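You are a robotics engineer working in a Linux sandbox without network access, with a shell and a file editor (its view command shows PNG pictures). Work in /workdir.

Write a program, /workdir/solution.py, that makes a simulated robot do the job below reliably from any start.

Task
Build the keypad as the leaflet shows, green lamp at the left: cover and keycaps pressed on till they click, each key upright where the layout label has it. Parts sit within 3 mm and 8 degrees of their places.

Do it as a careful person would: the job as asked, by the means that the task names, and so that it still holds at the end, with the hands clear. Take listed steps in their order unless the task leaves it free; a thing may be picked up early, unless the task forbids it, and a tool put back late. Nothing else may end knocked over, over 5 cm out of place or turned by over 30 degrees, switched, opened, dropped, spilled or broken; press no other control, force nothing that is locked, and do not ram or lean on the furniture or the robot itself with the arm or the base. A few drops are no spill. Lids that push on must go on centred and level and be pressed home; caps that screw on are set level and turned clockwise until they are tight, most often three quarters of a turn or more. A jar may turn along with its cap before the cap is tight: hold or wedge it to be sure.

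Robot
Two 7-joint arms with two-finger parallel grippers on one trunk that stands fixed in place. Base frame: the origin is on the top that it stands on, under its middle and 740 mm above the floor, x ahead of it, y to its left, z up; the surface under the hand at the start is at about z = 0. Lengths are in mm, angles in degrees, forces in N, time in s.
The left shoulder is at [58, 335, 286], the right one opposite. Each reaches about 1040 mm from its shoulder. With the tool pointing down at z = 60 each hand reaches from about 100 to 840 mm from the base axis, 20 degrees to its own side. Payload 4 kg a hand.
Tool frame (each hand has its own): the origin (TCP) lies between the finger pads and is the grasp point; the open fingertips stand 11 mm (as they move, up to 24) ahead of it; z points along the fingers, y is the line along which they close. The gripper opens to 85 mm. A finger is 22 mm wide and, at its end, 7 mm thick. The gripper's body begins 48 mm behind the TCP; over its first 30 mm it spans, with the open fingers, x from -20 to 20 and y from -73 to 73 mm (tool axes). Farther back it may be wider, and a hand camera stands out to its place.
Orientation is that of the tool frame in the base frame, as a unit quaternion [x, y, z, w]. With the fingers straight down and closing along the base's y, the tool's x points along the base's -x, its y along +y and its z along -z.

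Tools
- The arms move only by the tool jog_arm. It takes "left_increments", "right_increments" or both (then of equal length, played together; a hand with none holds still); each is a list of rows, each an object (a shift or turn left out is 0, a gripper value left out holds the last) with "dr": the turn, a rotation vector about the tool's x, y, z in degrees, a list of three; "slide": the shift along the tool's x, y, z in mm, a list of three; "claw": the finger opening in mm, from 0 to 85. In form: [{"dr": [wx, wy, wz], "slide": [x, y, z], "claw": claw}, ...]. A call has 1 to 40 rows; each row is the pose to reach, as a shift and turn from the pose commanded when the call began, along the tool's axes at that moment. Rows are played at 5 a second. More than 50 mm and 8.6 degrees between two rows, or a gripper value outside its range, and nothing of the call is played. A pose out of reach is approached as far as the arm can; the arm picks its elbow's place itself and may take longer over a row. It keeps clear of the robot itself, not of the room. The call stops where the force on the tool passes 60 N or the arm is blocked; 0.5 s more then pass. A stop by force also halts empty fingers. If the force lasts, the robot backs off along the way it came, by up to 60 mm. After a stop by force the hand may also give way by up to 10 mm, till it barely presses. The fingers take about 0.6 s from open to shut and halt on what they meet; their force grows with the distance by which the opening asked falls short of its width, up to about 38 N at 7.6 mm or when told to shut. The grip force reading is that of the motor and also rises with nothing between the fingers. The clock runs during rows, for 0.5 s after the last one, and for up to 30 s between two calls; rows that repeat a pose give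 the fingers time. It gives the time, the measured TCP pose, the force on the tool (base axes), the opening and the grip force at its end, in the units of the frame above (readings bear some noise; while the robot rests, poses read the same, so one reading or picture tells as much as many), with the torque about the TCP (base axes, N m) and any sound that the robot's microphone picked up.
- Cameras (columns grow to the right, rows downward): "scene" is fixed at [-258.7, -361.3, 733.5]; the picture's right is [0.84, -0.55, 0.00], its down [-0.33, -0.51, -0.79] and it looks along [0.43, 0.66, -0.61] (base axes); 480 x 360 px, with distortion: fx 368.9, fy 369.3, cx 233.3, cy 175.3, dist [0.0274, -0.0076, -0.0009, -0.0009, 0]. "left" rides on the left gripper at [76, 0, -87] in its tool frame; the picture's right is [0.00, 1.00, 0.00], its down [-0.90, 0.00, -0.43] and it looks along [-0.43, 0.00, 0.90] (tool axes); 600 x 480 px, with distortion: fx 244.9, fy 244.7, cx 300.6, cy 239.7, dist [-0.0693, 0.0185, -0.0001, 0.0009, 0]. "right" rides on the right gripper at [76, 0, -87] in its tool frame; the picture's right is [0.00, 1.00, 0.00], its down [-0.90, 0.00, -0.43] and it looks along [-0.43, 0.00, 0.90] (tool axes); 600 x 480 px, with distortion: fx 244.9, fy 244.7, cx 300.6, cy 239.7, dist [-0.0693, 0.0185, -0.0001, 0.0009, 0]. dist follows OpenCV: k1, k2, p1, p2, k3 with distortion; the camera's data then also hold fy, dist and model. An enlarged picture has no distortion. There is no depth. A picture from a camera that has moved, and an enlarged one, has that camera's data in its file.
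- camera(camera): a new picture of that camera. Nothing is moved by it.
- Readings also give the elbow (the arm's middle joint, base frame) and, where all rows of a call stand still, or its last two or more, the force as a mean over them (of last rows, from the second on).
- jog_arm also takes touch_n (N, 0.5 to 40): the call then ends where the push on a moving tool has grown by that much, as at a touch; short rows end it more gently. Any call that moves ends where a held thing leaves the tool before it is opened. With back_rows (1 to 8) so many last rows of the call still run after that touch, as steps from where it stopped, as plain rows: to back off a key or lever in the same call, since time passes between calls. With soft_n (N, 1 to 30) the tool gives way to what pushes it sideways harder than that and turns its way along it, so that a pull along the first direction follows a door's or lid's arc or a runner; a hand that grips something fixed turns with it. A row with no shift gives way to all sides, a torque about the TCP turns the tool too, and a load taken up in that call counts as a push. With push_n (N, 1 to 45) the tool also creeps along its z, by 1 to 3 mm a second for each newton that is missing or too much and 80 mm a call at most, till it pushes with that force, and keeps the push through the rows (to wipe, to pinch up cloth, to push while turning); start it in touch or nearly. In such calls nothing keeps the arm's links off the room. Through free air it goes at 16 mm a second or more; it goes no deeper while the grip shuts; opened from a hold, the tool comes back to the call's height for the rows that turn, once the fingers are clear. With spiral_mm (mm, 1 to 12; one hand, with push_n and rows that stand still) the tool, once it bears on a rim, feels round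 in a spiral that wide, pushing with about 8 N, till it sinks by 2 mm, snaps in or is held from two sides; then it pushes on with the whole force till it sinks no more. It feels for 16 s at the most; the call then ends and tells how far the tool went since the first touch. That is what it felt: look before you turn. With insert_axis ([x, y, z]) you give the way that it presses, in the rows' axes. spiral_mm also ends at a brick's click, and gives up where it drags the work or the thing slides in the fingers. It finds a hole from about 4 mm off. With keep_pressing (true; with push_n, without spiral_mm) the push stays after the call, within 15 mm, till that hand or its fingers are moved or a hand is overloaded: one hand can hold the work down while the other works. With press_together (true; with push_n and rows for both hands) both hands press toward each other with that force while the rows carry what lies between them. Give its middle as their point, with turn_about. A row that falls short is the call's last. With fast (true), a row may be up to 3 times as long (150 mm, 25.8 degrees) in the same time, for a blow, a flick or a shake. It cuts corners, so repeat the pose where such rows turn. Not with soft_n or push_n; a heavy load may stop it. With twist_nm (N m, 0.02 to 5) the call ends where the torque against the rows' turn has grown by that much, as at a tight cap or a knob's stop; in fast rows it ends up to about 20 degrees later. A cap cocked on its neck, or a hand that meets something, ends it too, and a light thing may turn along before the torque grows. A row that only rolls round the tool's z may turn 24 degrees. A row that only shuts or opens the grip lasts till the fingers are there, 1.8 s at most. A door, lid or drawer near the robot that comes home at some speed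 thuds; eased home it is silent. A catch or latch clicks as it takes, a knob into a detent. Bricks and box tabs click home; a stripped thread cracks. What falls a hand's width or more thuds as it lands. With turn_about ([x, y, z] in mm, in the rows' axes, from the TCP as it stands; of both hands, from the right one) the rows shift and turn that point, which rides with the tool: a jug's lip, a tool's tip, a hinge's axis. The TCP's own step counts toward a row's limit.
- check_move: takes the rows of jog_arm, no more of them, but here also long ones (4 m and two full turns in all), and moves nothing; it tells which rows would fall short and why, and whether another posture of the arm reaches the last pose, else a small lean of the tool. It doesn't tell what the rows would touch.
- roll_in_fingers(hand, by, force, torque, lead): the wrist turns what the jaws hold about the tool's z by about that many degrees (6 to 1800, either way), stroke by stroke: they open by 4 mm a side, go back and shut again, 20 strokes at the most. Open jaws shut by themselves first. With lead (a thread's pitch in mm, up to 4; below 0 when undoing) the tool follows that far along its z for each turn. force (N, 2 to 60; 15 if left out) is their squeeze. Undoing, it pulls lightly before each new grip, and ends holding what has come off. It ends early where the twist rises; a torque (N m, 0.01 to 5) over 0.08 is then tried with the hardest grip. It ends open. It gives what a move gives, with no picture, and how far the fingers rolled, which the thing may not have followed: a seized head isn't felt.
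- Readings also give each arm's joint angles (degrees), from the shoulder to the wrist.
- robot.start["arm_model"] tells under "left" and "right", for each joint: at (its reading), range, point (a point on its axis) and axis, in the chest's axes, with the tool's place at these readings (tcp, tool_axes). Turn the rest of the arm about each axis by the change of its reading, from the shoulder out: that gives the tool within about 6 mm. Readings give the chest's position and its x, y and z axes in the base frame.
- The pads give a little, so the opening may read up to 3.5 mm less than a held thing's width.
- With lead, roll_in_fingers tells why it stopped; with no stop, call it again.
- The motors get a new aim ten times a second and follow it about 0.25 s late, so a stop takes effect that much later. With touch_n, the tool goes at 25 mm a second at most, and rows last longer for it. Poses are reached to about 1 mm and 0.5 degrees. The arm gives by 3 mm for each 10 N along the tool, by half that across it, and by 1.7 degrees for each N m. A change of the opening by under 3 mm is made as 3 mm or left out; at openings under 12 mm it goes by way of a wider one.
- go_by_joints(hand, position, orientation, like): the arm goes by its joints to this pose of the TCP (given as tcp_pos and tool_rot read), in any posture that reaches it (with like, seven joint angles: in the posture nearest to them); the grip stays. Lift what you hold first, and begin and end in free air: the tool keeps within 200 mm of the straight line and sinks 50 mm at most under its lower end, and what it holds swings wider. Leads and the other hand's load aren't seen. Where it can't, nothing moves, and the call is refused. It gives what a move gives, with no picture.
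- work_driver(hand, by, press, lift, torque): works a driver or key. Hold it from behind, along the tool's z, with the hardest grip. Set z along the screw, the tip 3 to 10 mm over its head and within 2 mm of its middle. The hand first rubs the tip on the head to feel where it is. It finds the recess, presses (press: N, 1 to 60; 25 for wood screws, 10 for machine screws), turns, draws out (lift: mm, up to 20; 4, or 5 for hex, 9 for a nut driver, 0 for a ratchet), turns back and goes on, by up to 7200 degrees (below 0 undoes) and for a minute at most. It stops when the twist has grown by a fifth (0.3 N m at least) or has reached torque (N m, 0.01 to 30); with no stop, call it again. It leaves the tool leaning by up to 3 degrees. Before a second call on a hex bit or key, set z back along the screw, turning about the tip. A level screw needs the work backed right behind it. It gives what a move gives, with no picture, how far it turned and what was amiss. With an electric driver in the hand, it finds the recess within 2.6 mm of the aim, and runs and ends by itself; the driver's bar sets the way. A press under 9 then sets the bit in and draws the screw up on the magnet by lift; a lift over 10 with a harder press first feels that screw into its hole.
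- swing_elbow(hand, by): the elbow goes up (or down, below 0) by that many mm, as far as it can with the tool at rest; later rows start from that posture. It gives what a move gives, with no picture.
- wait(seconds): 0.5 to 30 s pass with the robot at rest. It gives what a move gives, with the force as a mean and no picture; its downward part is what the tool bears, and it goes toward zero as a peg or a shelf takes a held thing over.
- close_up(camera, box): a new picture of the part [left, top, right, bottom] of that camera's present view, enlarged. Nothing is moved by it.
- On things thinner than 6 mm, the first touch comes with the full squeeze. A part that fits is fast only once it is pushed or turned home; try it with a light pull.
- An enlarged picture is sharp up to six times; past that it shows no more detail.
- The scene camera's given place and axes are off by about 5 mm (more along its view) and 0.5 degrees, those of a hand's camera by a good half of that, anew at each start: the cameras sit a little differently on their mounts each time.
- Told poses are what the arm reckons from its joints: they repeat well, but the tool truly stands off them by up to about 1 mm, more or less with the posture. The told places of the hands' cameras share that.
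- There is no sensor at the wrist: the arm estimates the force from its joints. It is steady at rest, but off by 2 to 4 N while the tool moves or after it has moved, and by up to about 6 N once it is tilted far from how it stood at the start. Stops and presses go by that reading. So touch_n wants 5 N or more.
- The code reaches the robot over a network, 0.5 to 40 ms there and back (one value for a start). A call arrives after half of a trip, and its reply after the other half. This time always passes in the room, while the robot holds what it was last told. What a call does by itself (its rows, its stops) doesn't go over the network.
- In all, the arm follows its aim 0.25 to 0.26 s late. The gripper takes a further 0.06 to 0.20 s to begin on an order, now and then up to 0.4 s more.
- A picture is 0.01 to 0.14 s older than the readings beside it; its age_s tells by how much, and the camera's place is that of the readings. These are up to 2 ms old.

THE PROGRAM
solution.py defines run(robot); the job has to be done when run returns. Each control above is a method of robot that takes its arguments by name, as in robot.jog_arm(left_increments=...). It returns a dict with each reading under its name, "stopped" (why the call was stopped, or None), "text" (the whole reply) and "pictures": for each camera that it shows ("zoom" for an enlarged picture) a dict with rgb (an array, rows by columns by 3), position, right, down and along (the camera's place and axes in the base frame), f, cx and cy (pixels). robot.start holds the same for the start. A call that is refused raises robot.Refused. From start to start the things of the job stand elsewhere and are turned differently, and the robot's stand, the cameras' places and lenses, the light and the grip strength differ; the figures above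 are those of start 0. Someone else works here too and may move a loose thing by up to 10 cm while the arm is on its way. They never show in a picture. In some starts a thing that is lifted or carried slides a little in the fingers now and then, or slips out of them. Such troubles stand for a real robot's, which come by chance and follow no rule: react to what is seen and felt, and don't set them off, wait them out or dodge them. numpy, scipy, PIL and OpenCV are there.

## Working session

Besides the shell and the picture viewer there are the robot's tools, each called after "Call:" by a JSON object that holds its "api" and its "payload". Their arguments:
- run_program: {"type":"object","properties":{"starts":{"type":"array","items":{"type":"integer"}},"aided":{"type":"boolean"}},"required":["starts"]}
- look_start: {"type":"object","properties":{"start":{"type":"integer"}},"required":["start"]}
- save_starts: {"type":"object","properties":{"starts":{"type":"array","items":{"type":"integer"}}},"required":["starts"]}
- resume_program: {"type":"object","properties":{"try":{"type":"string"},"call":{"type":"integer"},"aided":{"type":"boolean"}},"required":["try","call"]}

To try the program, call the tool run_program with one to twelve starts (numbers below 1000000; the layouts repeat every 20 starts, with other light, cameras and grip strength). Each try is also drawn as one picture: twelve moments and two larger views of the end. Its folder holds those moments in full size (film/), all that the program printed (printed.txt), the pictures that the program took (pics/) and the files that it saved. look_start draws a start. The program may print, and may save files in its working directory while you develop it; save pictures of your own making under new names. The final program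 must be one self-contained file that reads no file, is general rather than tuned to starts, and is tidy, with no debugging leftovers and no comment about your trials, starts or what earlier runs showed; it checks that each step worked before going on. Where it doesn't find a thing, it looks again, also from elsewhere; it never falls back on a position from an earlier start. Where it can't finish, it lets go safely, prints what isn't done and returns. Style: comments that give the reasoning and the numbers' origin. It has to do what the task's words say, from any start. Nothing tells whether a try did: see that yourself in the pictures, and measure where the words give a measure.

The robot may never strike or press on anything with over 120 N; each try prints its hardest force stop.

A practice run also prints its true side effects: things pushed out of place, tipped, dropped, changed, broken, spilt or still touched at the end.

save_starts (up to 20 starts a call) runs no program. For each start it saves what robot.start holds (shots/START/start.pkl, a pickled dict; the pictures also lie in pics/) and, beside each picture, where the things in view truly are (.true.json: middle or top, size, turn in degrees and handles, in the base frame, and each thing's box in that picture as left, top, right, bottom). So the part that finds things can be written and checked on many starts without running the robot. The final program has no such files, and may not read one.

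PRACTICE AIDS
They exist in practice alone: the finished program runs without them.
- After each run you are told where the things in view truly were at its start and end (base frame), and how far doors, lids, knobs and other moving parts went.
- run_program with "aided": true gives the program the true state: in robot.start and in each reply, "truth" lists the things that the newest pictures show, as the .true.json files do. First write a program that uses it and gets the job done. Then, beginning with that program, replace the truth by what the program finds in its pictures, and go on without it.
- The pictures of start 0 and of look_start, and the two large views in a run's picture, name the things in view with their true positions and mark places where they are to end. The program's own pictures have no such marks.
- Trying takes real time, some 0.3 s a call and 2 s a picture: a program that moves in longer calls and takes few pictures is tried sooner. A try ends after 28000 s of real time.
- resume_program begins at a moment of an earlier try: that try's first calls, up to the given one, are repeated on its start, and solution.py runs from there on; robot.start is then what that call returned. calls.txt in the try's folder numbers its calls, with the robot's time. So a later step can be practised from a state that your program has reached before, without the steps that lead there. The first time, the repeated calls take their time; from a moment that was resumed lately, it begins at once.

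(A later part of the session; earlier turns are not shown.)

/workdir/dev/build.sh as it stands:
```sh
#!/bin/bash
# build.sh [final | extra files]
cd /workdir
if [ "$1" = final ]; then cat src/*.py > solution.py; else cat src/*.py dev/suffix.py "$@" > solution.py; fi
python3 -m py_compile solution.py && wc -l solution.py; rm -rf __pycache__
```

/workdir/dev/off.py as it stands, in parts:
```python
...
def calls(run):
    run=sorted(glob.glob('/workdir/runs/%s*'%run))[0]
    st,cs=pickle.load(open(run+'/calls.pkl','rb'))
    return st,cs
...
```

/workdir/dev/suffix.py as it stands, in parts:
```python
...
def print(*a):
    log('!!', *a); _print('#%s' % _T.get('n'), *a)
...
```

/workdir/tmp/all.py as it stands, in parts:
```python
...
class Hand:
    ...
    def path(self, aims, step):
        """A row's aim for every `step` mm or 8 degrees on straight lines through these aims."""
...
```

Call:
{"api": "run_program", "payload": {"starts": [112,113,114,115,116,117,118,119,125,127,134,136], "aided": false}}

```text
start 112: the program ran to its end; ended at 719 s after 457 calls; force stops 0; side effects: none; picture: runs/078_start112/film.png
truly, at the start (base frame, mm): keypad back plate middle [144.0, 544.0, 7.0], turned 153.0 degrees; keypad circuit sheet middle [432.0, 580.0, 28.0], turned -91.0 degrees; rubber dome sheet middle [350.0, 584.0, 31.0], turned -89.0 degrees; keypad cover middle [432.0, 371.0, 8.0], turned -87.0 degrees; keycap middle [216.0, -109.0, 12.0], turned -93.0 degrees; keycap middle [169.0, -109.0, 12.0], turned -87.0 degrees; keycap middle [267.0, -110.0, 12.0], turned -89.0 degrees; keycap middle [171.0, -6.0, 12.0], turned -95.0 degrees; keycap middle [316.0, -113.0, 12.0], turned -89.0 degrees; keycap middle [269.0,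 -12.0, 12.0], turned -86.0 degrees; keycap middle [267.0, -62.0, 12.0], turned -89.0 degrees; keycap middle [169.0, -55.0, 12.0], turned -93.0 degrees; keycap middle [221.0, 42.0, 12.0], turned -87.0 degrees; keycap middle [321.0, 39.0, 12.0], turned -89.0 degrees; keycap middle [220.0, -59.0, 12.0], turned -95.0 degrees; keycap middle [173.0, 43.0, 12.0], turned -92.0 degrees
truly, at the end (base frame, mm): keypad back plate middle [326.0, 282.0, 19.0], turned -90.0 degrees; keypad cover middle [326.0, 288.0, 28.0], turned -90.0 degrees; keycap middle [339.0, 382.0, 38.0], turned -91.0 degrees; keycap middle [339.0, 355.0, 38.0], turned -89.0 degrees; keycap middle [339.0, 328.0, 38.0], turned -91.0 degrees; keycap middle [339.0, 301.0, 38.0], turned -90.0 degrees; keycap middle [339.0, 274.0, 38.0], turned -91.0 degrees; keycap middle [339.0, 247.0, 38.0], turned -92.0 degrees; keycap middle [339.0, 220.0, 38.0], turned -91.0 degrees; keycap middle [339.0, 193.0, 38.0], turned -93.0 degrees; keycap middle [312.0, 382.0, 38.0], turned -90.0 degrees; keycap middle [312.0, 355.0, 38.0], turned -88.0 degrees; keycap middle [312.0, 328.0, 38.0], turned -90.0 degrees; keycap middle [312.0, 301.0, 38.0], turned -90.0 degrees; keycap middle [312.0, 274.0, 38.0], turned -90.0 degrees; keycap middle [312.0, 247.0, 38.0], turned -90.0 degrees
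#453 The keypad is built.
calls 457 real s 863

start 113: the program ran to its end; ended at 751 s after 493 calls; force stops 0; side effects: none; picture: runs/078_start113/film.png
truly, at the start (base frame, mm): keypad back plate middle [107.0, 62.0, 7.0], turned 92.0 degrees; keypad circuit sheet middle [432.0, 380.0, 28.0], turned -91.0 degrees; rubber dome sheet middle [350.0, 384.0, 31.0], turned -89.0 degrees; keypad cover middle [435.0, 73.0, 8.0], turned -93.0 degrees; keycap middle [270.0, -299.0, 12.0], turned -101.0 degrees; keycap middle [223.0, -293.0, 12.0], turned -95.0 degrees; keycap middle [320.0, -307.0, 12.0], turned -97.0 degrees; keycap middle [239.0, -190.0, 12.0], turned -103.0 degrees; keycap middle [368.0, -317.0, 12.0], turned -97.0 degrees; keycap middle [336.0, -210.0, 12.0], turned -94.0 degrees; keycap middle [327.0, -259.0, 12.0], turned -97.0 degrees; keycap middle [231.0, -239.0, 12.0], turned -101.0 degrees; keycap middle [296.0, -150.0, 12.0], turned -96.0 degrees; keycap middle [394.0, -167.0, 12.0], turned -97.0 degrees; keycap middle [281.0, -250.0, 12.0], turned -104.0 degrees; keycap middle [249.0, -142.0, 12.0], turned -100.0 degrees
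truly, at the end (base frame, mm): keypad back plate middle [326.0, 82.0, 19.0], turned -90.0 degrees; keypad circuit sheet middle [325.0, 89.0, 20.0], turned -90.0 degrees; rubber dome sheet middle [326.0, 88.0, 24.0], turned -90.0 degrees; keypad cover middle [326.0, 88.0, 28.0], turned -90.0 degrees; keycap middle [339.0, 183.0, 38.0], turned -89.0 degrees; keycap middle [339.0, 156.0, 38.0], turned -90.0 degrees; keycap middle [339.0, 129.0, 38.0], turned -90.0 degrees; keycap middle [339.0, 102.0, 38.0], turned -90.0 degrees; keycap middle [339.0, 75.0, 38.0], turned -90.0 degrees; keycap middle [339.0, 48.0, 38.0], turned -90.0 degrees; keycap middle [339.0, 21.0, 38.0], turned -90.0 degrees; keycap middle [339.0, -6.0, 38.0], turned -90.0 degrees; keycap middle [312.0, 183.0, 38.0], turned -90.0 degrees; keycap middle [312.0, 156.0, 38.0], turned -89.0 degrees; keycap middle [312.0, 129.0, 38.0], turned -89.0 degrees; keycap middle [312.0, 102.0, 38.0], turned -90.0 degrees
#489 The keypad is built.
calls 493 real s 862

start 114: the program ran to its end; ended at 699 s after 456 calls; force stops 0; side effects: none; picture: runs/078_start114/film.png
truly, at the start (base frame, mm): keypad back plate middle [116.0, 573.0, 7.0], turned -133.0 degrees; keypad circuit sheet middle [382.0, 530.0, 28.0], turned -91.0 degrees; rubber dome sheet middle [300.0, 535.0, 31.0], turned -89.0 degrees; keypad cover middle [386.0, 321.0, 8.0], turned -109.0 degrees; keycap middle [152.0, -121.0, 12.0], turned -93.0 degrees; keycap middle [105.0, -120.0, 12.0], turned -88.0 degrees; keycap middle [203.0, -122.0, 12.0], turned -90.0 degrees; keycap middle [108.0, -17.0, 12.0], turned -96.0 degrees; keycap middle [252.0, -126.0, 12.0], turned -90.0 degrees; keycap middle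 [206.0, -24.0, 12.0], turned -87.0 degrees; keycap middle [204.0, -74.0, 12.0], turned -89.0 degrees; keycap middle [106.0, -66.0, 12.0], turned -93.0 degrees; keycap middle [159.0, 31.0, 12.0], turned -88.0 degrees; keycap middle [258.0, 26.0, 12.0], turned -90.0 degrees; keycap middle [157.0, -70.0, 12.0], turned -96.0 degrees; keycap middle [111.0, 32.0, 12.0], turned -92.0 degrees
truly, at the end (base frame, mm): keypad back plate middle [275.0, 232.0, 19.0], turned -90.0 degrees; keypad cover middle [275.0, 238.0, 28.0], turned -90.0 degrees; keycap middle [288.0, 333.0, 38.0], turned -90.0 degrees; keycap middle [288.0, 306.0, 38.0], turned -89.0 degrees; keycap middle [288.0, 279.0, 38.0], turned -90.0 degrees; keycap middle [288.0, 252.0, 38.0], turned -90.0 degrees; keycap middle [288.0, 225.0, 38.0], turned -90.0 degrees; keycap middle [288.0, 198.0, 38.0], turned -90.0 degrees; keycap middle [288.0, 171.0, 38.0], turned -90.0 degrees; keycap middle [288.0, 144.0, 38.0], turned -85.0 degrees; keycap middle [261.0, 333.0, 38.0], turned -89.0 degrees; keycap middle [261.0, 306.0, 38.0], turned -90.0 degrees; keycap middle [261.0, 279.0, 38.0], turned -89.0 degrees; keycap middle [261.0, 252.0, 38.0], turned -93.0 degrees; keycap middle [261.0, 225.0, 38.0], turned -90.0 degrees; keycap middle [261.0, 198.0, 38.0], turned -90.0 degrees
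#165 key 2 of the far row: the keycap is not seen where it was; trying again
#453 The keypad is built.
calls 456 real s 810

start 115: the program ran to its end; ended at 698 s after 448 calls; force stops 0; side effects: none; picture: runs/078_start115/film.png
truly, at the start (base frame, mm): keypad back plate middle [89.0, 547.0, 7.0], turned 20.0 degrees; keypad circuit sheet middle [432.0, 580.0, 28.0], turned -91.0 degrees; rubber dome sheet middle [350.0, 584.0, 31.0], turned -89.0 degrees; keypad cover middle [432.0, 374.0, 8.0], turned -72.0 degrees; keycap middle [233.0, -87.0, 12.0], turned -101.0 degrees; keycap middle [187.0, -81.0, 12.0], turned -95.0 degrees; keycap middle [284.0, -95.0, 12.0], turned -97.0 degrees; keycap middle [203.0, 22.0, 12.0], turned -103.0 degrees; keycap middle [331.0, -105.0, 12.0], turned -97.0 degrees; keycap middle [300.0, 2.0, 12.0], turned -94.0 degrees; keycap middle [290.0, -47.0, 12.0], turned -97.0 degrees; keycap middle [194.0, -27.0, 12.0], turned -101.0 degrees; keycap middle [260.0, 62.0, 12.0], turned -96.0 degrees; keycap middle [358.0, 45.0, 12.0], turned -97.0 degrees; keycap middle [244.0, -38.0, 12.0], turned -104.0 degrees; keycap middle [213.0, 70.0, 12.0], turned -100.0 degrees
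truly, at the end (base frame, mm): keypad back plate middle [325.0, 282.0, 19.0], turned -90.0 degrees; keypad cover middle [325.0, 288.0, 28.0], turned -90.0 degrees; keycap middle [339.0, 382.0, 38.0], turned -92.0 degrees; keycap middle [339.0, 355.0, 38.0], turned -92.0 degrees; keycap middle [339.0, 328.0, 38.0], turned -85.0 degrees; keycap middle [339.0, 301.0, 38.0], turned -92.0 degrees; keycap middle [339.0, 274.0, 38.0], turned -90.0 degrees; keycap middle [339.0, 247.0, 38.0], turned -90.0 degrees; keycap middle [339.0, 220.0, 38.0], turned -89.0 degrees; keycap middle [339.0, 193.0, 38.0], turned -91.0 degrees; keycap middle [312.0, 382.0, 38.0], turned -90.0 degrees; keycap middle [312.0, 355.0, 38.0], turned -88.0 degrees; keycap middle [312.0, 328.0, 38.0], turned -90.0 degrees; keycap middle [312.0, 301.0, 38.0], turned -90.0 degrees; keycap middle [312.0, 274.0, 38.0], turned -90.0 degrees; keycap middle [312.0, 247.0, 38.0], turned -90.0 degrees
#443 The keypad is built.
calls 448 real s 825

start 116: the program ran to its end; ended at 736 s after 481 calls; force stops 0; side effects: none; picture: runs/078_start116/film.png
truly, at the start (base frame, mm): keypad back plate middle [111.0, 77.0, 7.0], turned 84.0 degrees; keypad circuit sheet middle [432.0, 80.0, 28.0], turned -91.0 degrees; rubber dome sheet middle [350.0, 85.0, 31.0], turned -89.0 degrees; keypad cover middle [439.0, -219.0, 8.0], turned -87.0 degrees; keycap middle [219.0, -571.0, 12.0], turned -103.0 degrees; keycap middle [172.0, -562.0, 12.0], turned -97.0 degrees; keycap middle [269.0, -581.0, 12.0], turned -100.0 degrees; keycap middle [192.0, -461.0, 12.0], turned -105.0 degrees; keycap middle [316.0, -593.0, 12.0], turned -100.0 degrees; keycap middle [288.0, -485.0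, 12.0], turned -97.0 degrees; keycap middle [277.0, -533.0, 12.0], turned -99.0 degrees; keycap middle [182.0, -509.0, 12.0], turned -103.0 degrees; keycap middle [251.0, -423.0, 12.0], turned -98.0 degrees; keycap middle [348.0, -444.0, 12.0], turned -99.0 degrees; keycap middle [232.0, -522.0, 12.0], turned -106.0 degrees; keycap middle [204.0, -413.0, 12.0], turned -102.0 degrees
truly, at the end (base frame, mm): keypad back plate middle [326.0, -218.0, 19.0], turned -90.0 degrees; keypad circuit sheet middle [325.0, -212.0, 20.0], turned -90.0 degrees; rubber dome sheet middle [326.0, -212.0, 24.0], turned -90.0 degrees; keypad cover middle [326.0, -212.0, 28.0], turned -90.0 degrees; keycap middle [339.0, -117.0, 38.0], turned -91.0 degrees; keycap middle [339.0, -144.0, 38.0], turned -90.0 degrees; keycap middle [339.0, -171.0, 38.0], turned -91.0 degrees; keycap middle [339.0, -198.0, 38.0], turned -89.0 degrees; keycap middle [339.0, -225.0, 38.0], turned -90.0 degrees; keycap middle [339.0, -252.0, 38.0], turned -93.0 degrees; keycap middle [339.0, -279.0, 38.0], turned -90.0 degrees; keycap middle [339.0, -306.0, 38.0], turned -91.0 degrees; keycap middle [312.0, -117.0, 38.0], turned -91.0 degrees; keycap middle [312.0, -144.0, 38.0], turned -91.0 degrees; keycap middle [312.0, -171.0, 38.0], turned -89.0 degrees; keycap middle [312.0, -198.0, 38.0], turned -92.0 degrees
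#142 laying and pressing the cover: the cover is no longer where it was; trying again
#478 The keypad is built.
calls 481 real s 861

start 117: the program ran to its end; ended at 702 s after 461 calls; force stops 0; side effects: none; picture: runs/078_start117/film.png
truly, at the start (base frame, mm): keypad back plate middle [123.0, 646.0, 7.0], turned -101.0 degrees; keypad circuit sheet middle [432.0, 680.0, 28.0], turned -91.0 degrees; rubber dome sheet middle [350.0, 684.0, 31.0], turned -89.0 degrees; keypad cover middle [441.0, 368.0, 8.0], turned -89.0 degrees; keycap middle [323.0, -5.0, 12.0], turned -71.0 degrees; keycap middle [279.0, -22.0, 12.0], turned -65.0 degrees; keycap middle [371.0, 14.0, 12.0], turned -67.0 degrees; keycap middle [242.0, 74.0, 12.0], turned -73.0 degrees; keycap middle [417.0, 29.0, 12.0], turned -67.0 degrees; keycap middle [336.0, 106.0, 12.0], turned -64.0 degrees; keycap middle [352.0, 59.0, 12.0], turned -67.0 degrees; keycap middle [259.0, 28.0, 12.0], turned -71.0 degrees; keycap middle [271.0, 138.0, 12.0], turned -65.0 degrees; keycap middle [364.0, 172.0, 12.0], turned -67.0 degrees; keycap middle [308.0, 44.0, 12.0], turned -73.0 degrees; keycap middle [226.0, 121.0, 12.0], turned -70.0 degrees
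truly, at the end (base frame, mm): keypad back plate middle [325.0, 382.0, 19.0], turned -90.0 degrees; keypad cover middle [325.0, 388.0, 28.0], turned -90.0 degrees; keycap middle [339.0, 482.0, 38.0], turned -91.0 degrees; keycap middle [339.0, 455.0, 38.0], turned -92.0 degrees; keycap middle [339.0, 428.0, 38.0], turned -91.0 degrees; keycap middle [339.0, 401.0, 38.0], turned -90.0 degrees; keycap middle [339.0, 374.0, 38.0], turned -90.0 degrees; keycap middle [339.0, 347.0, 38.0], turned -90.0 degrees; keycap middle [338.0, 320.0, 38.0], turned -91.0 degrees; keycap middle [338.0, 293.0, 38.0], turned -90.0 degrees; keycap middle [312.0, 482.0, 38.0], turned -91.0 degrees; keycap middle [312.0, 455.0, 38.0], turned -90.0 degrees; keycap middle [312.0, 428.0, 38.0], turned -93.0 degrees; keycap middle [312.0, 401.0, 38.0], turned -90.0 degrees; keycap middle [312.0, 374.0, 38.0], turned -90.0 degrees; keycap middle [312.0, 347.0, 38.0], turned -91.0 degrees
#458 The keypad is built.
calls 461 real s 793

start 118: the program ran to its end; ended at 844 s after 556 calls; force stops 0; side effects: none; picture: runs/078_start118/film.png
truly, at the start (base frame, mm): keypad back plate middle [70.0, 626.0, 7.0], turned -116.0 degrees; keypad circuit sheet middle [432.0, 680.0, 28.0], turned -91.0 degrees; rubber dome sheet middle [350.0, 684.0, 31.0], turned -89.0 degrees; keypad cover middle [431.0, 390.0, 8.0], turned -88.0 degrees; keycap middle [198.0, 20.0, 12.0], turned -111.0 degrees; keycap middle [153.0, 34.0, 12.0], turned -105.0 degrees; keycap middle [246.0, 4.0, 12.0], turned -107.0 degrees; keycap middle [186.0, 132.0, 12.0], turned -113.0 degrees; keycap middle [291.0, -14.0, 12.0], turned -107.0 degrees; keycap middle [278.0, 96.0, 12.0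], turned -104.0 degrees; keycap middle [261.0, 50.0, 12.0], turned -107.0 degrees; keycap middle [169.0, 86.0, 12.0], turned -110.0 degrees; keycap middle [249.0, 163.0, 12.0], turned -105.0 degrees; keycap middle [342.0, 129.0, 12.0], turned -107.0 degrees; keycap middle [217.0, 67.0, 12.0], turned -113.0 degrees; keycap middle [204.0, 178.0, 12.0], turned -109.0 degrees
truly, at the end (base frame, mm): keypad back plate middle [325.0, 382.0, 19.0], turned -90.0 degrees; keypad cover middle [325.0, 388.0, 28.0], turned -90.0 degrees; keycap middle [339.0, 482.0, 38.0], turned -90.0 degrees; keycap middle [339.0, 455.0, 38.0], turned -93.0 degrees; keycap middle [339.0, 428.0, 38.0], turned -90.0 degrees; keycap middle [339.0, 401.0, 38.0], turned -91.0 degrees; keycap middle [338.0, 374.0, 38.0], turned -88.0 degrees; keycap middle [338.0, 347.0, 38.0], turned -91.0 degrees; keycap middle [338.0, 320.0, 38.0], turned -91.0 degrees; keycap middle [338.0, 293.0, 38.0], turned -91.0 degrees; keycap middle [312.0, 483.0, 38.0], turned -89.0 degrees; keycap middle [312.0, 456.0, 38.0], turned -90.0 degrees; keycap middle [312.0, 429.0, 38.0], turned -92.0 degrees; keycap middle [312.0, 402.0, 38.0], turned -91.0 degrees; keycap middle [311.0, 375.0, 38.0], turned -90.0 degrees; keycap middle [311.0, 348.0, 38.0], turned -91.0 degrees
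#552 The keypad is built.
calls 556 real s 1054

start 119: the program ran to its end; ended at 704 s after 469 calls; force stops 0; side effects: none; picture: runs/078_start119/film.png
truly, at the start (base frame, mm): keypad back plate middle [236.0, 504.0, 7.0], turned -55.0 degrees; keypad circuit sheet middle [432.0, 530.0, 28.0], turned -91.0 degrees; rubber dome sheet middle [350.0, 534.0, 31.0], turned -89.0 degrees; keypad cover middle [442.0, 264.0, 8.0], turned 96.0 degrees; keycap middle [244.0, -158.0, 12.0], turned -93.0 degrees; keycap middle [197.0, -157.0, 12.0], turned -88.0 degrees; keycap middle [295.0, -159.0, 12.0], turned -90.0 degrees; keycap middle [200.0, -53.0, 12.0], turned -96.0 degrees; keycap middle [344.0, -163.0, 12.0], turned -90.0 degrees; keycap middle [299.0, -61.0, 12.0], turned -87.0 degrees; keycap middle [296.0, -111.0, 12.0], turned -90.0 degrees; keycap middle [198.0, -103.0, 12.0], turned -93.0 degrees; keycap middle [251.0, -6.0, 12.0], turned -88.0 degrees; keycap middle [350.0, -11.0, 12.0], turned -90.0 degrees; keycap middle [249.0, -107.0, 12.0], turned -96.0 degrees; keycap middle [203.0, -4.0, 12.0], turned -92.0 degrees
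truly, at the end (base frame, mm): keypad back plate middle [325.0, 232.0, 19.0], turned -90.0 degrees; keypad cover middle [325.0, 238.0, 28.0], turned -90.0 degrees; keycap middle [339.0, 332.0, 38.0], turned -92.0 degrees; keycap middle [339.0, 305.0, 38.0], turned -93.0 degrees; keycap middle [339.0, 278.0, 38.0], turned -90.0 degrees; keycap middle [339.0, 251.0, 38.0], turned -90.0 degrees; keycap middle [339.0, 224.0, 38.0], turned -90.0 degrees; keycap middle [338.0, 197.0, 38.0], turned -90.0 degrees; keycap middle [338.0, 170.0, 38.0], turned -91.0 degrees; keycap middle [338.0, 143.0, 38.0], turned -93.0 degrees; keycap middle [312.0, 332.0, 38.0], turned -93.0 degrees; keycap middle [312.0, 305.0, 38.0], turned -91.0 degrees; keycap middle [312.0, 278.0, 38.0], turned -88.0 degrees; keycap middle [312.0, 251.0, 38.0], turned -90.0 degrees; keycap middle [312.0, 224.0, 38.0], turned -92.0 degrees; keycap middle [311.0, 197.0, 38.0], turned -91.0 degrees
#223 key 5 of the far row: the keycap is not seen where it was; trying again
#465 The keypad is built.
calls 469 real s 839

start 125: the program ran to its end; ended at 752 s after 499 calls; force stops 0; side effects: none; picture: runs/078_start125/film.png
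truly, at the start (base frame, mm): keypad back plate middle [139.0, 93.0, 7.0], turned -86.0 degrees; keypad circuit sheet middle [430.0, 280.0, 28.0], turned -89.0 degrees; rubber dome sheet middle [350.0, 285.0, 31.0], turned -89.0 degrees; keypad cover middle [429.0, -9.0, 8.0], turned -92.0 degrees; keycap middle [217.0, -379.0, 12.0], turned -102.0 degrees; keycap middle [170.0, -371.0, 12.0], turned -97.0 degrees; keycap middle [267.0, -388.0, 12.0], turned -99.0 degrees; keycap middle [190.0, -269.0, 12.0], turned -105.0 degrees; keycap middle [314.0, -400.0, 12.0], turned -99.0 degrees; keycap middle [286.0, -292.0, 12.0], turned -96.0 degrees; keycap middle [275.0, -341.0, 12.0], turned -99.0 degrees; keycap middle [180.0, -318.0, 12.0], turned -102.0 degrees; keycap middle [248.0, -230.0, 12.0], turned -97.0 degrees; keycap middle [345.0, -251.0, 12.0], turned -99.0 degrees; keycap middle [230.0, -330.0, 12.0], turned -105.0 degrees; keycap middle [201.0, -221.0, 12.0], turned -101.0 degrees
truly, at the end (base frame, mm): keypad back plate middle [325.0, -18.0, 19.0], turned -90.0 degrees; keypad cover middle [325.0, -12.0, 28.0], turned -90.0 degrees; keycap middle [339.0, 82.0, 38.0], turned -90.0 degrees; keycap middle [339.0, 55.0, 38.0], turned -90.0 degrees; keycap middle [338.0, 28.0, 38.0], turned -90.0 degrees; keycap middle [338.0, 1.0, 38.0], turned -90.0 degrees; keycap middle [338.0, -26.0, 38.0], turned -90.0 degrees; keycap middle [338.0, -53.0, 38.0], turned -89.0 degrees; keycap middle [338.0, -80.0, 38.0], turned -90.0 degrees; keycap middle [338.0, -107.0, 38.0], turned -90.0 degrees; keycap middle [312.0, 83.0, 38.0], turned -90.0 degrees; keycap middle [312.0, 56.0, 38.0], turned -90.0 degrees; keycap middle [311.0, 29.0, 38.0], turned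 -92.0 degrees; keycap middle [311.0, 2.0, 38.0], turned -90.0 degrees; keycap middle [311.0, -25.0, 38.0], turned -90.0 degrees; keycap middle [311.0, -52.0, 38.0], turned -90.0 degrees
#292 key 7 of the far row: the keycap is not seen where it was; trying again
#495 The keypad is built.
calls 499 real s 872

start 127: the program ran to its end; ended at 782 s after 515 calls; force stops 0; side effects: none; picture: runs/078_start127/film.png
truly, at the start (base frame, mm): keypad back plate middle [56.0, 166.0, 7.0], turned -164.0 degrees; keypad circuit sheet middle [382.0, 230.0, 28.0], turned -91.0 degrees; rubber dome sheet middle [300.0, 235.0, 31.0], turned -89.0 degrees; keypad cover middle [391.0, -66.0, 8.0], turned -90.0 degrees; keycap middle [222.0, -420.0, 12.0], turned -90.0 degrees; keycap middle [174.0, -422.0, 12.0], turned -84.0 degrees; keycap middle [273.0, -418.0, 12.0], turned -87.0 degrees; keycap middle [171.0, -318.0, 12.0], turned -92.0 degrees; keycap middle [321.0, -420.0, 12.0], turned -87.0 degrees; keycap middle [270.0, -320.0, 12.0], turned -84.0 degrees; keycap middle [270.0, -370.0, 12.0], turned -86.0 degrees; keycap middle [172.0, -368.0, 12.0], turned -90.0 degrees; keycap middle [220.0, -268.0, 12.0], turned -85.0 degrees; keycap middle [319.0, -267.0, 12.0], turned -86.0 degrees; keycap middle [223.0, -369.0, 12.0], turned -93.0 degrees; keycap middle [172.0, -269.0, 12.0], turned -89.0 degrees
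truly, at the end (base frame, mm): keypad back plate middle [274.0, -68.0, 19.0], turned -90.0 degrees; keypad circuit sheet middle [275.0, -62.0, 20.0], turned -90.0 degrees; rubber dome sheet middle [274.0, -62.0, 24.0], turned -90.0 degrees; keypad cover middle [274.0, -62.0, 28.0], turned -90.0 degrees; keycap middle [288.0, 33.0, 38.0], turned -90.0 degrees; keycap middle [288.0, 6.0, 38.0], turned -91.0 degrees; keycap middle [288.0, -21.0, 38.0], turned -88.0 degrees; keycap middle [288.0, -48.0, 38.0], turned -91.0 degrees; keycap middle [288.0, -75.0, 38.0], turned -90.0 degrees; keycap middle [288.0, -102.0, 38.0], turned -90.0 degrees; keycap middle [288.0, -129.0, 38.0], turned -91.0 degrees; keycap middle [288.0, -156.0, 38.0], turned -89.0 degrees; keycap middle [261.0, 33.0, 38.0], turned -90.0 degrees; keycap middle [261.0, 6.0, 38.0], turned -90.0 degrees; keycap middle [261.0, -21.0, 38.0], turned -92.0 degrees; keycap middle [261.0, -48.0, 38.0], turned -90.0 degrees
#70 laying the back plate: stopped in row 6 (right hand): the held thing left the tool; the commanded pose is now the measured one; trying again
#85 laying the back plate: the back plate is no longer where it was; trying again
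#511 The keypad is built.
calls 515 real s 901

start 134: the program ran to its end; ended at 712 s after 457 calls; force stops 0; side effects: none; picture: runs/078_start134/film.png
truly, at the start (base frame, mm): keypad back plate middle [116.0, 573.0, 7.0], turned -133.0 degrees; keypad circuit sheet middle [382.0, 530.0, 28.0], turned -91.0 degrees; rubber dome sheet middle [300.0, 535.0, 31.0], turned -89.0 degrees; keypad cover middle [386.0, 321.0, 8.0], turned -109.0 degrees; keycap middle [152.0, -121.0, 12.0], turned -93.0 degrees; keycap middle [105.0, -120.0, 12.0], turned -88.0 degrees; keycap middle [203.0, -122.0, 12.0], turned -90.0 degrees; keycap middle [108.0, -17.0, 12.0], turned -96.0 degrees; keycap middle [252.0, -126.0, 12.0], turned -90.0 degrees; keycap middle [206.0, -24.0, 12.0], turned -87.0 degrees; keycap middle [204.0, -74.0, 12.0], turned -89.0 degrees; keycap middle [106.0, -66.0, 12.0], turned -93.0 degrees; keycap middle [159.0, 31.0, 12.0], turned -88.0 degrees; keycap middle [258.0, 26.0, 12.0], turned -90.0 degrees; keycap middle [157.0, -70.0, 12.0], turned -96.0 degrees; keycap middle [111.0, 32.0, 12.0], turned -92.0 degrees
truly, at the end (base frame, mm): keypad back plate middle [275.0, 232.0, 19.0], turned -90.0 degrees; keypad cover middle [275.0, 238.0, 28.0], turned -90.0 degrees; keycap middle [289.0, 332.0, 38.0], turned -91.0 degrees; keycap middle [289.0, 305.0, 38.0], turned -90.0 degrees; keycap middle [289.0, 278.0, 38.0], turned -90.0 degrees; keycap middle [289.0, 251.0, 38.0], turned -91.0 degrees; keycap middle [289.0, 224.0, 38.0], turned -90.0 degrees; keycap middle [289.0, 197.0, 38.0], turned -94.0 degrees; keycap middle [288.0, 170.0, 38.0], turned -89.0 degrees; keycap middle [288.0, 143.0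, 38.0], turned -90.0 degrees; keycap middle [262.0, 332.0, 38.0], turned -90.0 degrees; keycap middle [262.0, 305.0, 38.0], turned -89.0 degrees; keycap middle [262.0, 278.0, 38.0], turned -94.0 degrees; keycap middle [262.0, 251.0, 38.0], turned -90.0 degrees; keycap middle [262.0, 224.0, 38.0], turned -88.0 degrees; keycap middle [262.0, 197.0, 38.0], turned -90.0 degrees
#429 key 8 of the near row: the keycap is not seen where it was; trying again
#454 The keypad is built.
calls 457 real s 828

start 136: the program ran to its end; ended at 765 s after 500 calls; force stops 0; side effects: none; picture: runs/078_start136/film.png
truly, at the start (base frame, mm): keypad back plate middle [111.0, 77.0, 7.0], turned 84.0 degrees; keypad circuit sheet middle [432.0, 80.0, 28.0], turned -91.0 degrees; rubber dome sheet middle [350.0, 84.0, 31.0], turned -89.0 degrees; keypad cover middle [439.0, -219.0, 8.0], turned -87.0 degrees; keycap middle [219.0, -571.0, 12.0], turned -103.0 degrees; keycap middle [172.0, -562.0, 12.0], turned -97.0 degrees; keycap middle [269.0, -581.0, 12.0], turned -100.0 degrees; keycap middle [192.0, -461.0, 12.0], turned -105.0 degrees; keycap middle [315.0, -593.0, 12.0], turned -100.0 degrees; keycap middle [288.0, -485.0, 12.0], turned -97.0 degrees; keycap middle [277.0, -533.0, 12.0], turned -99.0 degrees; keycap middle [182.0, -509.0, 12.0], turned -103.0 degrees; keycap middle [251.0, -423.0, 12.0], turned -98.0 degrees; keycap middle [348.0, -444.0, 12.0], turned -99.0 degrees; keycap middle [231.0, -522.0, 12.0], turned -106.0 degrees; keycap middle [204.0, -413.0, 12.0], turned -102.0 degrees
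truly, at the end (base frame, mm): keypad back plate middle [324.0, -218.0, 19.0], turned -90.0 degrees; keypad circuit sheet middle [324.0, -212.0, 20.0], turned -90.0 degrees; rubber dome sheet middle [325.0, -212.0, 24.0], turned -90.0 degrees; keypad cover middle [324.0, -212.0, 28.0], turned -90.0 degrees; keycap middle [338.0, -118.0, 38.0], turned -92.0 degrees; keycap middle [338.0, -145.0, 38.0], turned -88.0 degrees; keycap middle [338.0, -172.0, 38.0], turned -91.0 degrees; keycap middle [338.0, -199.0, 38.0], turned -92.0 degrees; keycap middle [338.0, -226.0, 38.0], turned -91.0 degrees; keycap middle [338.0, -253.0, 38.0], turned -90.0 degrees; keycap middle [338.0, -280.0, 38.0], turned -92.0 degrees; keycap middle [338.0, -307.0, 38.0], turned -92.0 degrees; keycap middle [311.0, -117.0, 38.0], turned -91.0 degrees; keycap middle [311.0, -144.0, 38.0], turned -90.0 degrees; keycap middle [311.0, -171.0, 38.0], turned -91.0 degrees; keycap middle [311.0, -198.0, 38.0], turned -88.0 degrees
#129 laying the dome sheet: stopped in row 5 (right hand): the held thing left the tool; the commanded pose is now the measured one; trying again
#496 The keypad is built.
calls 500 real s 836
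```

```bash
cd /workdir && cat > tmp/y1.py <<'E'
import sys,collections; sys.path.insert(0,'/workdir/dev')
from off import *
allv=[]; rest=[]
for d in sorted(sum([glob.glob('/workdir/runs/%s*'%a) for a in sys.argv[1:]],[])):
    r=d.split('/')[-1]; st,cs=calls(r); hist={}
    for n,(name,kw,c) in enumerate(cs):
        tr=c.get('truth') or []
        cov=[t for t in tr if 'cover' in t['name']]
        if not cov: continue
        for t in tr:
            if 'keycap' in t['name'] and 37<t['centre'][2]<40:
                dd=np.array(t['centre'][:2])-cov[0]['centre'][:2]
                if abs(dd[0])<20 and abs(dd[1])<110:
                    k=(dd[0]>0,int(dd[1]//27)); h=hist.setdefault(k,[])
                    e=(t['centre'][2],t['yaw']+90)
                    if not h or h[-1][1:]!=e: h.append((n+1,*e))
    for k,h in hist.items():
        allv.append(h[-1][2])
        if max(abs(x[2]) for x in h)>=5: print(r,k,h[:8])
print(len(allv),sorted(collections.Counter(np.abs(allv)).items()))
E
python3 tmp/y1.py 053 068 075 076; for s in 112 113 114 115 116 117 118 119 125 127 134 136; do echo -n "$s pops $(grep -c 'pop' runs/078_start$s/log.txt) thud $(grep -c 'thud' runs/078_start$s/log.txt); "; done; echo; grep '^==' -A1 runs/078_start118/log.txt | grep -o '^== .*\|^ *#[0-9]*' | paste - - | head -24
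```

```text
053_start39 (np.False_, 0) [(423, 39.0, -4.0), (424, 39.0, -5.0), (425, 39.0, -4.0), (429, 38.0, -5.0), (443, 38.0, -4.0), (444, 38.0, -5.0)]
068_start48 (np.True_, -1) [(248, 38.0, 5.0), (370, 38.0, 4.0), (371, 38.0, 5.0)]
068_start67 (np.True_, -2) [(334, 39.0, -1.0), (336, 39.0, -5.0), (340, 38.0, -4.0), (372, 38.0, -5.0), (373, 38.0, -4.0), (505, 38.0, -5.0), (506, 38.0, -4.0)]
075_start51 (np.True_, 0) [(221, 39.0, 0.0), (227, 38.0, 0.0), (391, 38.0, -46.0), (403, 39.0, -46.0), (404, 38.0, -46.0), (405, 39.0, -46.0), (407, 38.0, -45.0), (408, 38.0, -46.0)]
075_start51 (np.False_, -2) [(391, 38.0, -45.0)]
075_start53 (np.True_, 2) [(207, 39.0, -2.0), (208, 39.0, -4.0), (209, 39.0, -5.0), (214, 38.0, -5.0), (321, 38.0, -4.0), (322, 38.0, -5.0), (352, 38.0, -4.0), (358, 38.0, -5.0)]
075_start53 (np.True_, -4) [(333, 38.0, -2.0), (334, 39.0, -2.0), (335, 39.0, -5.0), (339, 38.0, -5.0)]
448 [(np.float64(0.0), 183), (np.float64(1.0), 168), (np.float64(2.0), 58), (np.float64(3.0), 24), (np.float64(4.0), 9), (np.float64(5.0), 4), (np.float64(45.0), 2)]
112 pops 0 thud 0; 113 pops 0 thud 0; 114 pops 2 thud 0; 115 pops 0 thud 0; 116 pops 0 thud 0; 117 pops 0 thud 0; 118 pops 15 thud 0; 119 pops 2 thud 0; 125 pops 0 thud 0; 127 pops 0 thud 0; 134 pops 0 thud 0; 136 pops 0 thud 0; 
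== calibrating on the jig	   #9
== laying the back plate	== laying the circuit sheet
== laying the dome sheet	== laying and pressing the cover
== checking the cover	   #236
== key 1 of the far row	   #238
== key 2 of the far row	   #268
== key 3 of the far row	   #290
== key 4 of the far row	   #310
== key 5 of the far row	   #329
== key 6 of the far row	   #349
== key 7 of the far row	   #368
== key 8 of the far row	   #385
== key 1 of the near row	   #404
== key 2 of the near row	   #422
== key 3 of the near row	   #441
== key 4 of the near row	   #459
== key 5 of the near row	   #476
== key 6 of the near row	   #496
== key 7 of the near row	   #513
== key 8 of the near row	   #532
```

```bash
cd /workdir && awk '/^== laying the dome/,/^== key 2 of the far/' runs/078_start118/log.txt | grep -v 'sight_jig\|close_up' | sed -E 's/ +/ /g; s/j \[[^]]*\]//; s/\(.vs guess.*//; s/t=[0-9.]+ //' | cut -c1-120 | awk '!/^ #/ || /heard|stopp/' | head -90
```

```text
== laying the dome sheet
 measure dome sheet 8 [350.62 683.5 28.59 90.95 0.04 1.74] 
 measure dome sheet 8 [350.71 683.43 28.77 90.95 0.03 1.69] 
 measure dome sheet 8 [350.15 684.09 28.09 90.9 -0.09 0.07] 
 measure dome sheet 8 [350.15 684.07 28.09 90.9 -0.11 0.05] 
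 measure dome sheet 5 [350.11 684.17 27.75 -89.1 -0.04 -0.03] 
 measure dome sheet 8 [325.44 386.06 40.7 -89.61 -0.7 0.13] 
 measure dome sheet 8 [324.09 387.86 29.18 -90.04 0.09 -0.09] 
 measure dome sheet 8 [324.73 387.99 20.82 -90.12 0.28 0.68] 
 measure dome sheet 8 [324.73 387.9 20.82 -90.13 0.35 0.67] 
== laying and pressing the cover
 measure cover 8 [430.87 389.9 -0.3 92.35 0.12 -0.49] 
 measure cover 8 [430.9 389.89 -0.27 92.34 0.11 -0.66] 
 measure cover 8 [430.37 389.4 -0.54 92.33 -0.2 -0.11] 
 measure cover 8 [430.35 389.34 -0.55 92.32 -0.26 0.07] 
 measure cover 5 [430.57 388.43 -1.27 -87.72 -0.1 -0.04] 
 measure cover 6 [324.22 388.49 40.11 -90.52 0.2 -0.39] 
 measure cover 6 [324.7 387.23 29.82 -89.99 0.34 -0.41] 
 measure cover 8 [323.67 388.01 20.34 -90.54 0.21 1.17] 
 measure cover 8 [323.72 387.97 20.4 -90.54 0.22 1.55] 
 #131 l 4 [ 324.8 388.2 54.1 -180.46 0.34] F [-1.8, 0.7, 25.3] w 0.0 33.9  heard: snap
 #132 l 9 [ 324.4 388. 67.7 -180.46 0.23] F [0.4, 1.3, -0.8] w 0.0 35.3  heard: pop
 #135 l 4 [ 325.3 388. 54.1 -179.89 -0.34] F [-5.9, 1.2, 26.5] w 0.0 33.7  heard: snap
 #136 l 9 [ 326.7 388. 67. -179.89 -0.23] F [0.1, 0.4, -0.3] w 0.0 35.3  heard: pop
 #139 l 4 [ 324.3 388.1 54. -180.46 0.34] F [-0.8, 0.2, 25.5] w 0.0 33.5  heard: snap
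 #140 l 9 [ 322.5 387.7 67. -180.46 0.23] F [-0.7, 0.8, -0.7] w 0.0 34.9  heard: pop
 #143 l 4 [ 325.6 387.2 54.2 -180.34 0.34] F [-2.4, 3.0, 24.3] w 0.0 34.0  heard: snap
 #144 l 9 [ 325. 385.7 67.6 -180.34 0.23] F [0.2, 0.2, 0.0] w 0.0 35.1  heard: pop
 #147 l 4 [ 324.8 389.2 54.1 -180. -0.11] F [-2.2, -4.2, 25.4] w 0.0 33.6  heard: snap
 #148 l 9 [ 325. 389.7 67.2 -179.89 -0.23] F [1.5, 1.1, 0.1] w 0.0 35.5  heard: pop
 #151 l 4 [ 325.4 387.5 54. -180.34 -0.34] F [-6.5, 0.2, 27.1] w 0.0 34.3  heard: snap
 #152 l 9 [ 327.6 388.1 66.5 -180.34 0. ] F [2.0, -0.4, -1.0] w 0.0 35.3  heard: pop
 #155 l 4 [ 323.6 387.8 54.2 -180.34 0.34] F [1.0, 0.1, 22.6] w 0.0 33.8  heard: snap
 #156 l 9 [ 321.4 387.4 67.3 -180.34 0. ] F [-0.3, -0.5, -1.5] w 0.0 34.9  heard: pop
 #159 l 4 [ 325.6 386.6 54. -179.54 0.12] F [-4.7, 5.9, 23.6] w 0.0 33.8  heard: snap
 #160 l 9 [ 325.1 385.4 67.5 -179.66 0. ] F [-0.8, 0.2, -0.5] w 0.0 35.7  heard: pop
 #163 l 4 [ 325.1 389.1 54. -180.34 0.12] F [-2.6, -3.6, 25.8] w 0.0 33.7  heard: snap
 #164 l 9 [ 325. 390.3 67.1 -180.34 0. ] F [0.9, 0.5, -0.4] w 0.0 35.0  heard: pop
 measure cover 8 [324.76 388.12 20.24 -90.4 0.1 1.71] 
 measure cover 8 [324.77 388.14 20.26 -90.4 0.08 1.74] 
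 measure cover 5 [325.47 388.54 20.68 -90.41 0.04 1.63] 
 measure cover 6 [325.03 387.73 40.21 -90.65 0.66 0.11] 
 measure cover 6 [324.49 387.82 29.93 -90.17 -0.12 -0.49] 
 #181 l 17 [ 325. 341.4 45.8 -269.59 -19.79] F [0.4, 0.3, 1.2] w 56.1 43.6  stopped in row 17 (left hand): the force on 
 measure cover 8 [324.54 385.61 20.51 -90.34 0.89 -0.02] 
 measure cover 8 [324.56 385.4 20.52 -90.37 1.06 -0.04] 
 measure cover 5 [324.91 386.35 20.91 -89.97 0.15 -0.26] 
 measure cover 6 [324.7 387.31 38.89 -89.88 -0.29 0.03] 
 measure cover 6 [324.58 387.44 30.39 -90.41 -0.28 0.11] 
 measure cover 8 [323.94 387.71 20.41 -90.58 0.18 1.08] 
 measure cover 8 [323.99 387.65 20.46 -90.59 0.21 1.45] 
 #210 l 4 [ 319. 387.9 55.4 -179.91 -9.52] F [-1.1, 0.6, 23.6] w 0.0 33.8  heard: snap
 #211 l 9 [ 318.7 387.9 68.8 -179.79 -9.98] F [0.2, 1.0, -0.1] w 0.0 35.6  heard: pop
 #214 l 4 [ 319. 388. 55.4 -180.34 -9.52] F [-4.4, -0.3, 26.0] w 0.0 34.3  heard: snap
 #215 l 9 [ 319.6 388.3 68.7 -180.34 -9.64] F [0.6, 0.1, -1.0] w 0.0 35.0  heard: pop
 #218 l 4 [ 318.6 388. 55.4 -180.32 -9.76] F [-0.7, -2.8, 23.7] w 0.0 33.8  heard: snap
 #219 l 9 [ 316.4 387.8 68.7 -180.33 -10.21] F [0.8, 0.0, -0.8] w 0.0 35.7  heard: pop
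 #222 l 4 [ 319.1 386.2 55.3 -180.35 -9.76] F [-4.4, 3.1, 24.9] w 0.0 33.8  heard: snap
 #223 l 9 [ 318.6 385.4 69.3 -180.34 -10.1 ] F [-1.0, 0.2, -0.4] w 0.0 36.2  heard: pop
 #226 l 4 [ 318.4 389. 55.2 -179.87 -9.76] F [-2.9, -5.0, 26.7] w 0.0 34.0  heard: snap
 #227 l 9 [ 318.5 389.7 67.9 -179.77 -10.1 ] F [1.1, 0.0, -0.3] w 0.0 35.2  heard: pop
 #230 l 4 [ 318.7 387.6 55.2 -180.34 -9.64] F [-5.1, -0.4, 25.4] w 0.0 34.4  heard: snap
 #231 l 9 [ 320.2 387.8 69.4 -180.34 -9.64] F [0.1, 0.0, -1.4] w 0.0 35.4  heard: pop
 #234 l 4 [ 318.6 388.4 54.7 -180.34 -9.52] F [1.2, -1.4, 22.1] w 0.0 33.8  heard: snap
== checking the cover
 measure cover 8 [323.64 387.82 19.25 -90.5 0.33 1.47] 
 measure cover 8 [323.63 387.79 19.24 -90.51 0.35 1.48] 
== key 1 of the far row
 keys {0: [197, 20, 4, -110], 1: [152, 35, 4, -104], 2: [246, 4, 4, -108], 3: [186, 133, 4, -111], 4: [290, -14, 4, -108
 read 0 0.93 other 0.68 [ 197.27 19.98 4. -110.2 0. 0. ] vs guess [-0.08 0.1 0.16] []
 read 0 0.89 other 0.66 [337.81 481.2 40.12 -89.98 -0.22 -0.11] vs guess [0.26 0. 0.6 ] []
 read 0 0.92 other 0.67 [338.2 482.83 30.5 -90.75 0. 0. ] vs guess [-1.09 0.03 -0.24] []
 #266 l 4 [ 338.8 475.5 69.8 -270.73 9.74] F [-1.4, -1.9, 23.9] w 0.0 34.2  heard: snap
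== key 2 of the far row
```

```bash
cd /workdir && dev/build.sh final && awk 'length>100' solution.py | wc -l; diff solution.py tmp/final_a.py; grep -c "_LOG\|pickle\|truth" solution.py; cp solution.py tmp/final_b.py
```

```text
1664 solution.py
0
1579c1579
<         for x, y in sorted(itertools.product((0, 2, -2), repeat=2), key=np.linalg.norm):
---
>         for x, y in ((0, 0), (2, 0), (0, 2), (-2, 0), (0, -2)):
0
```

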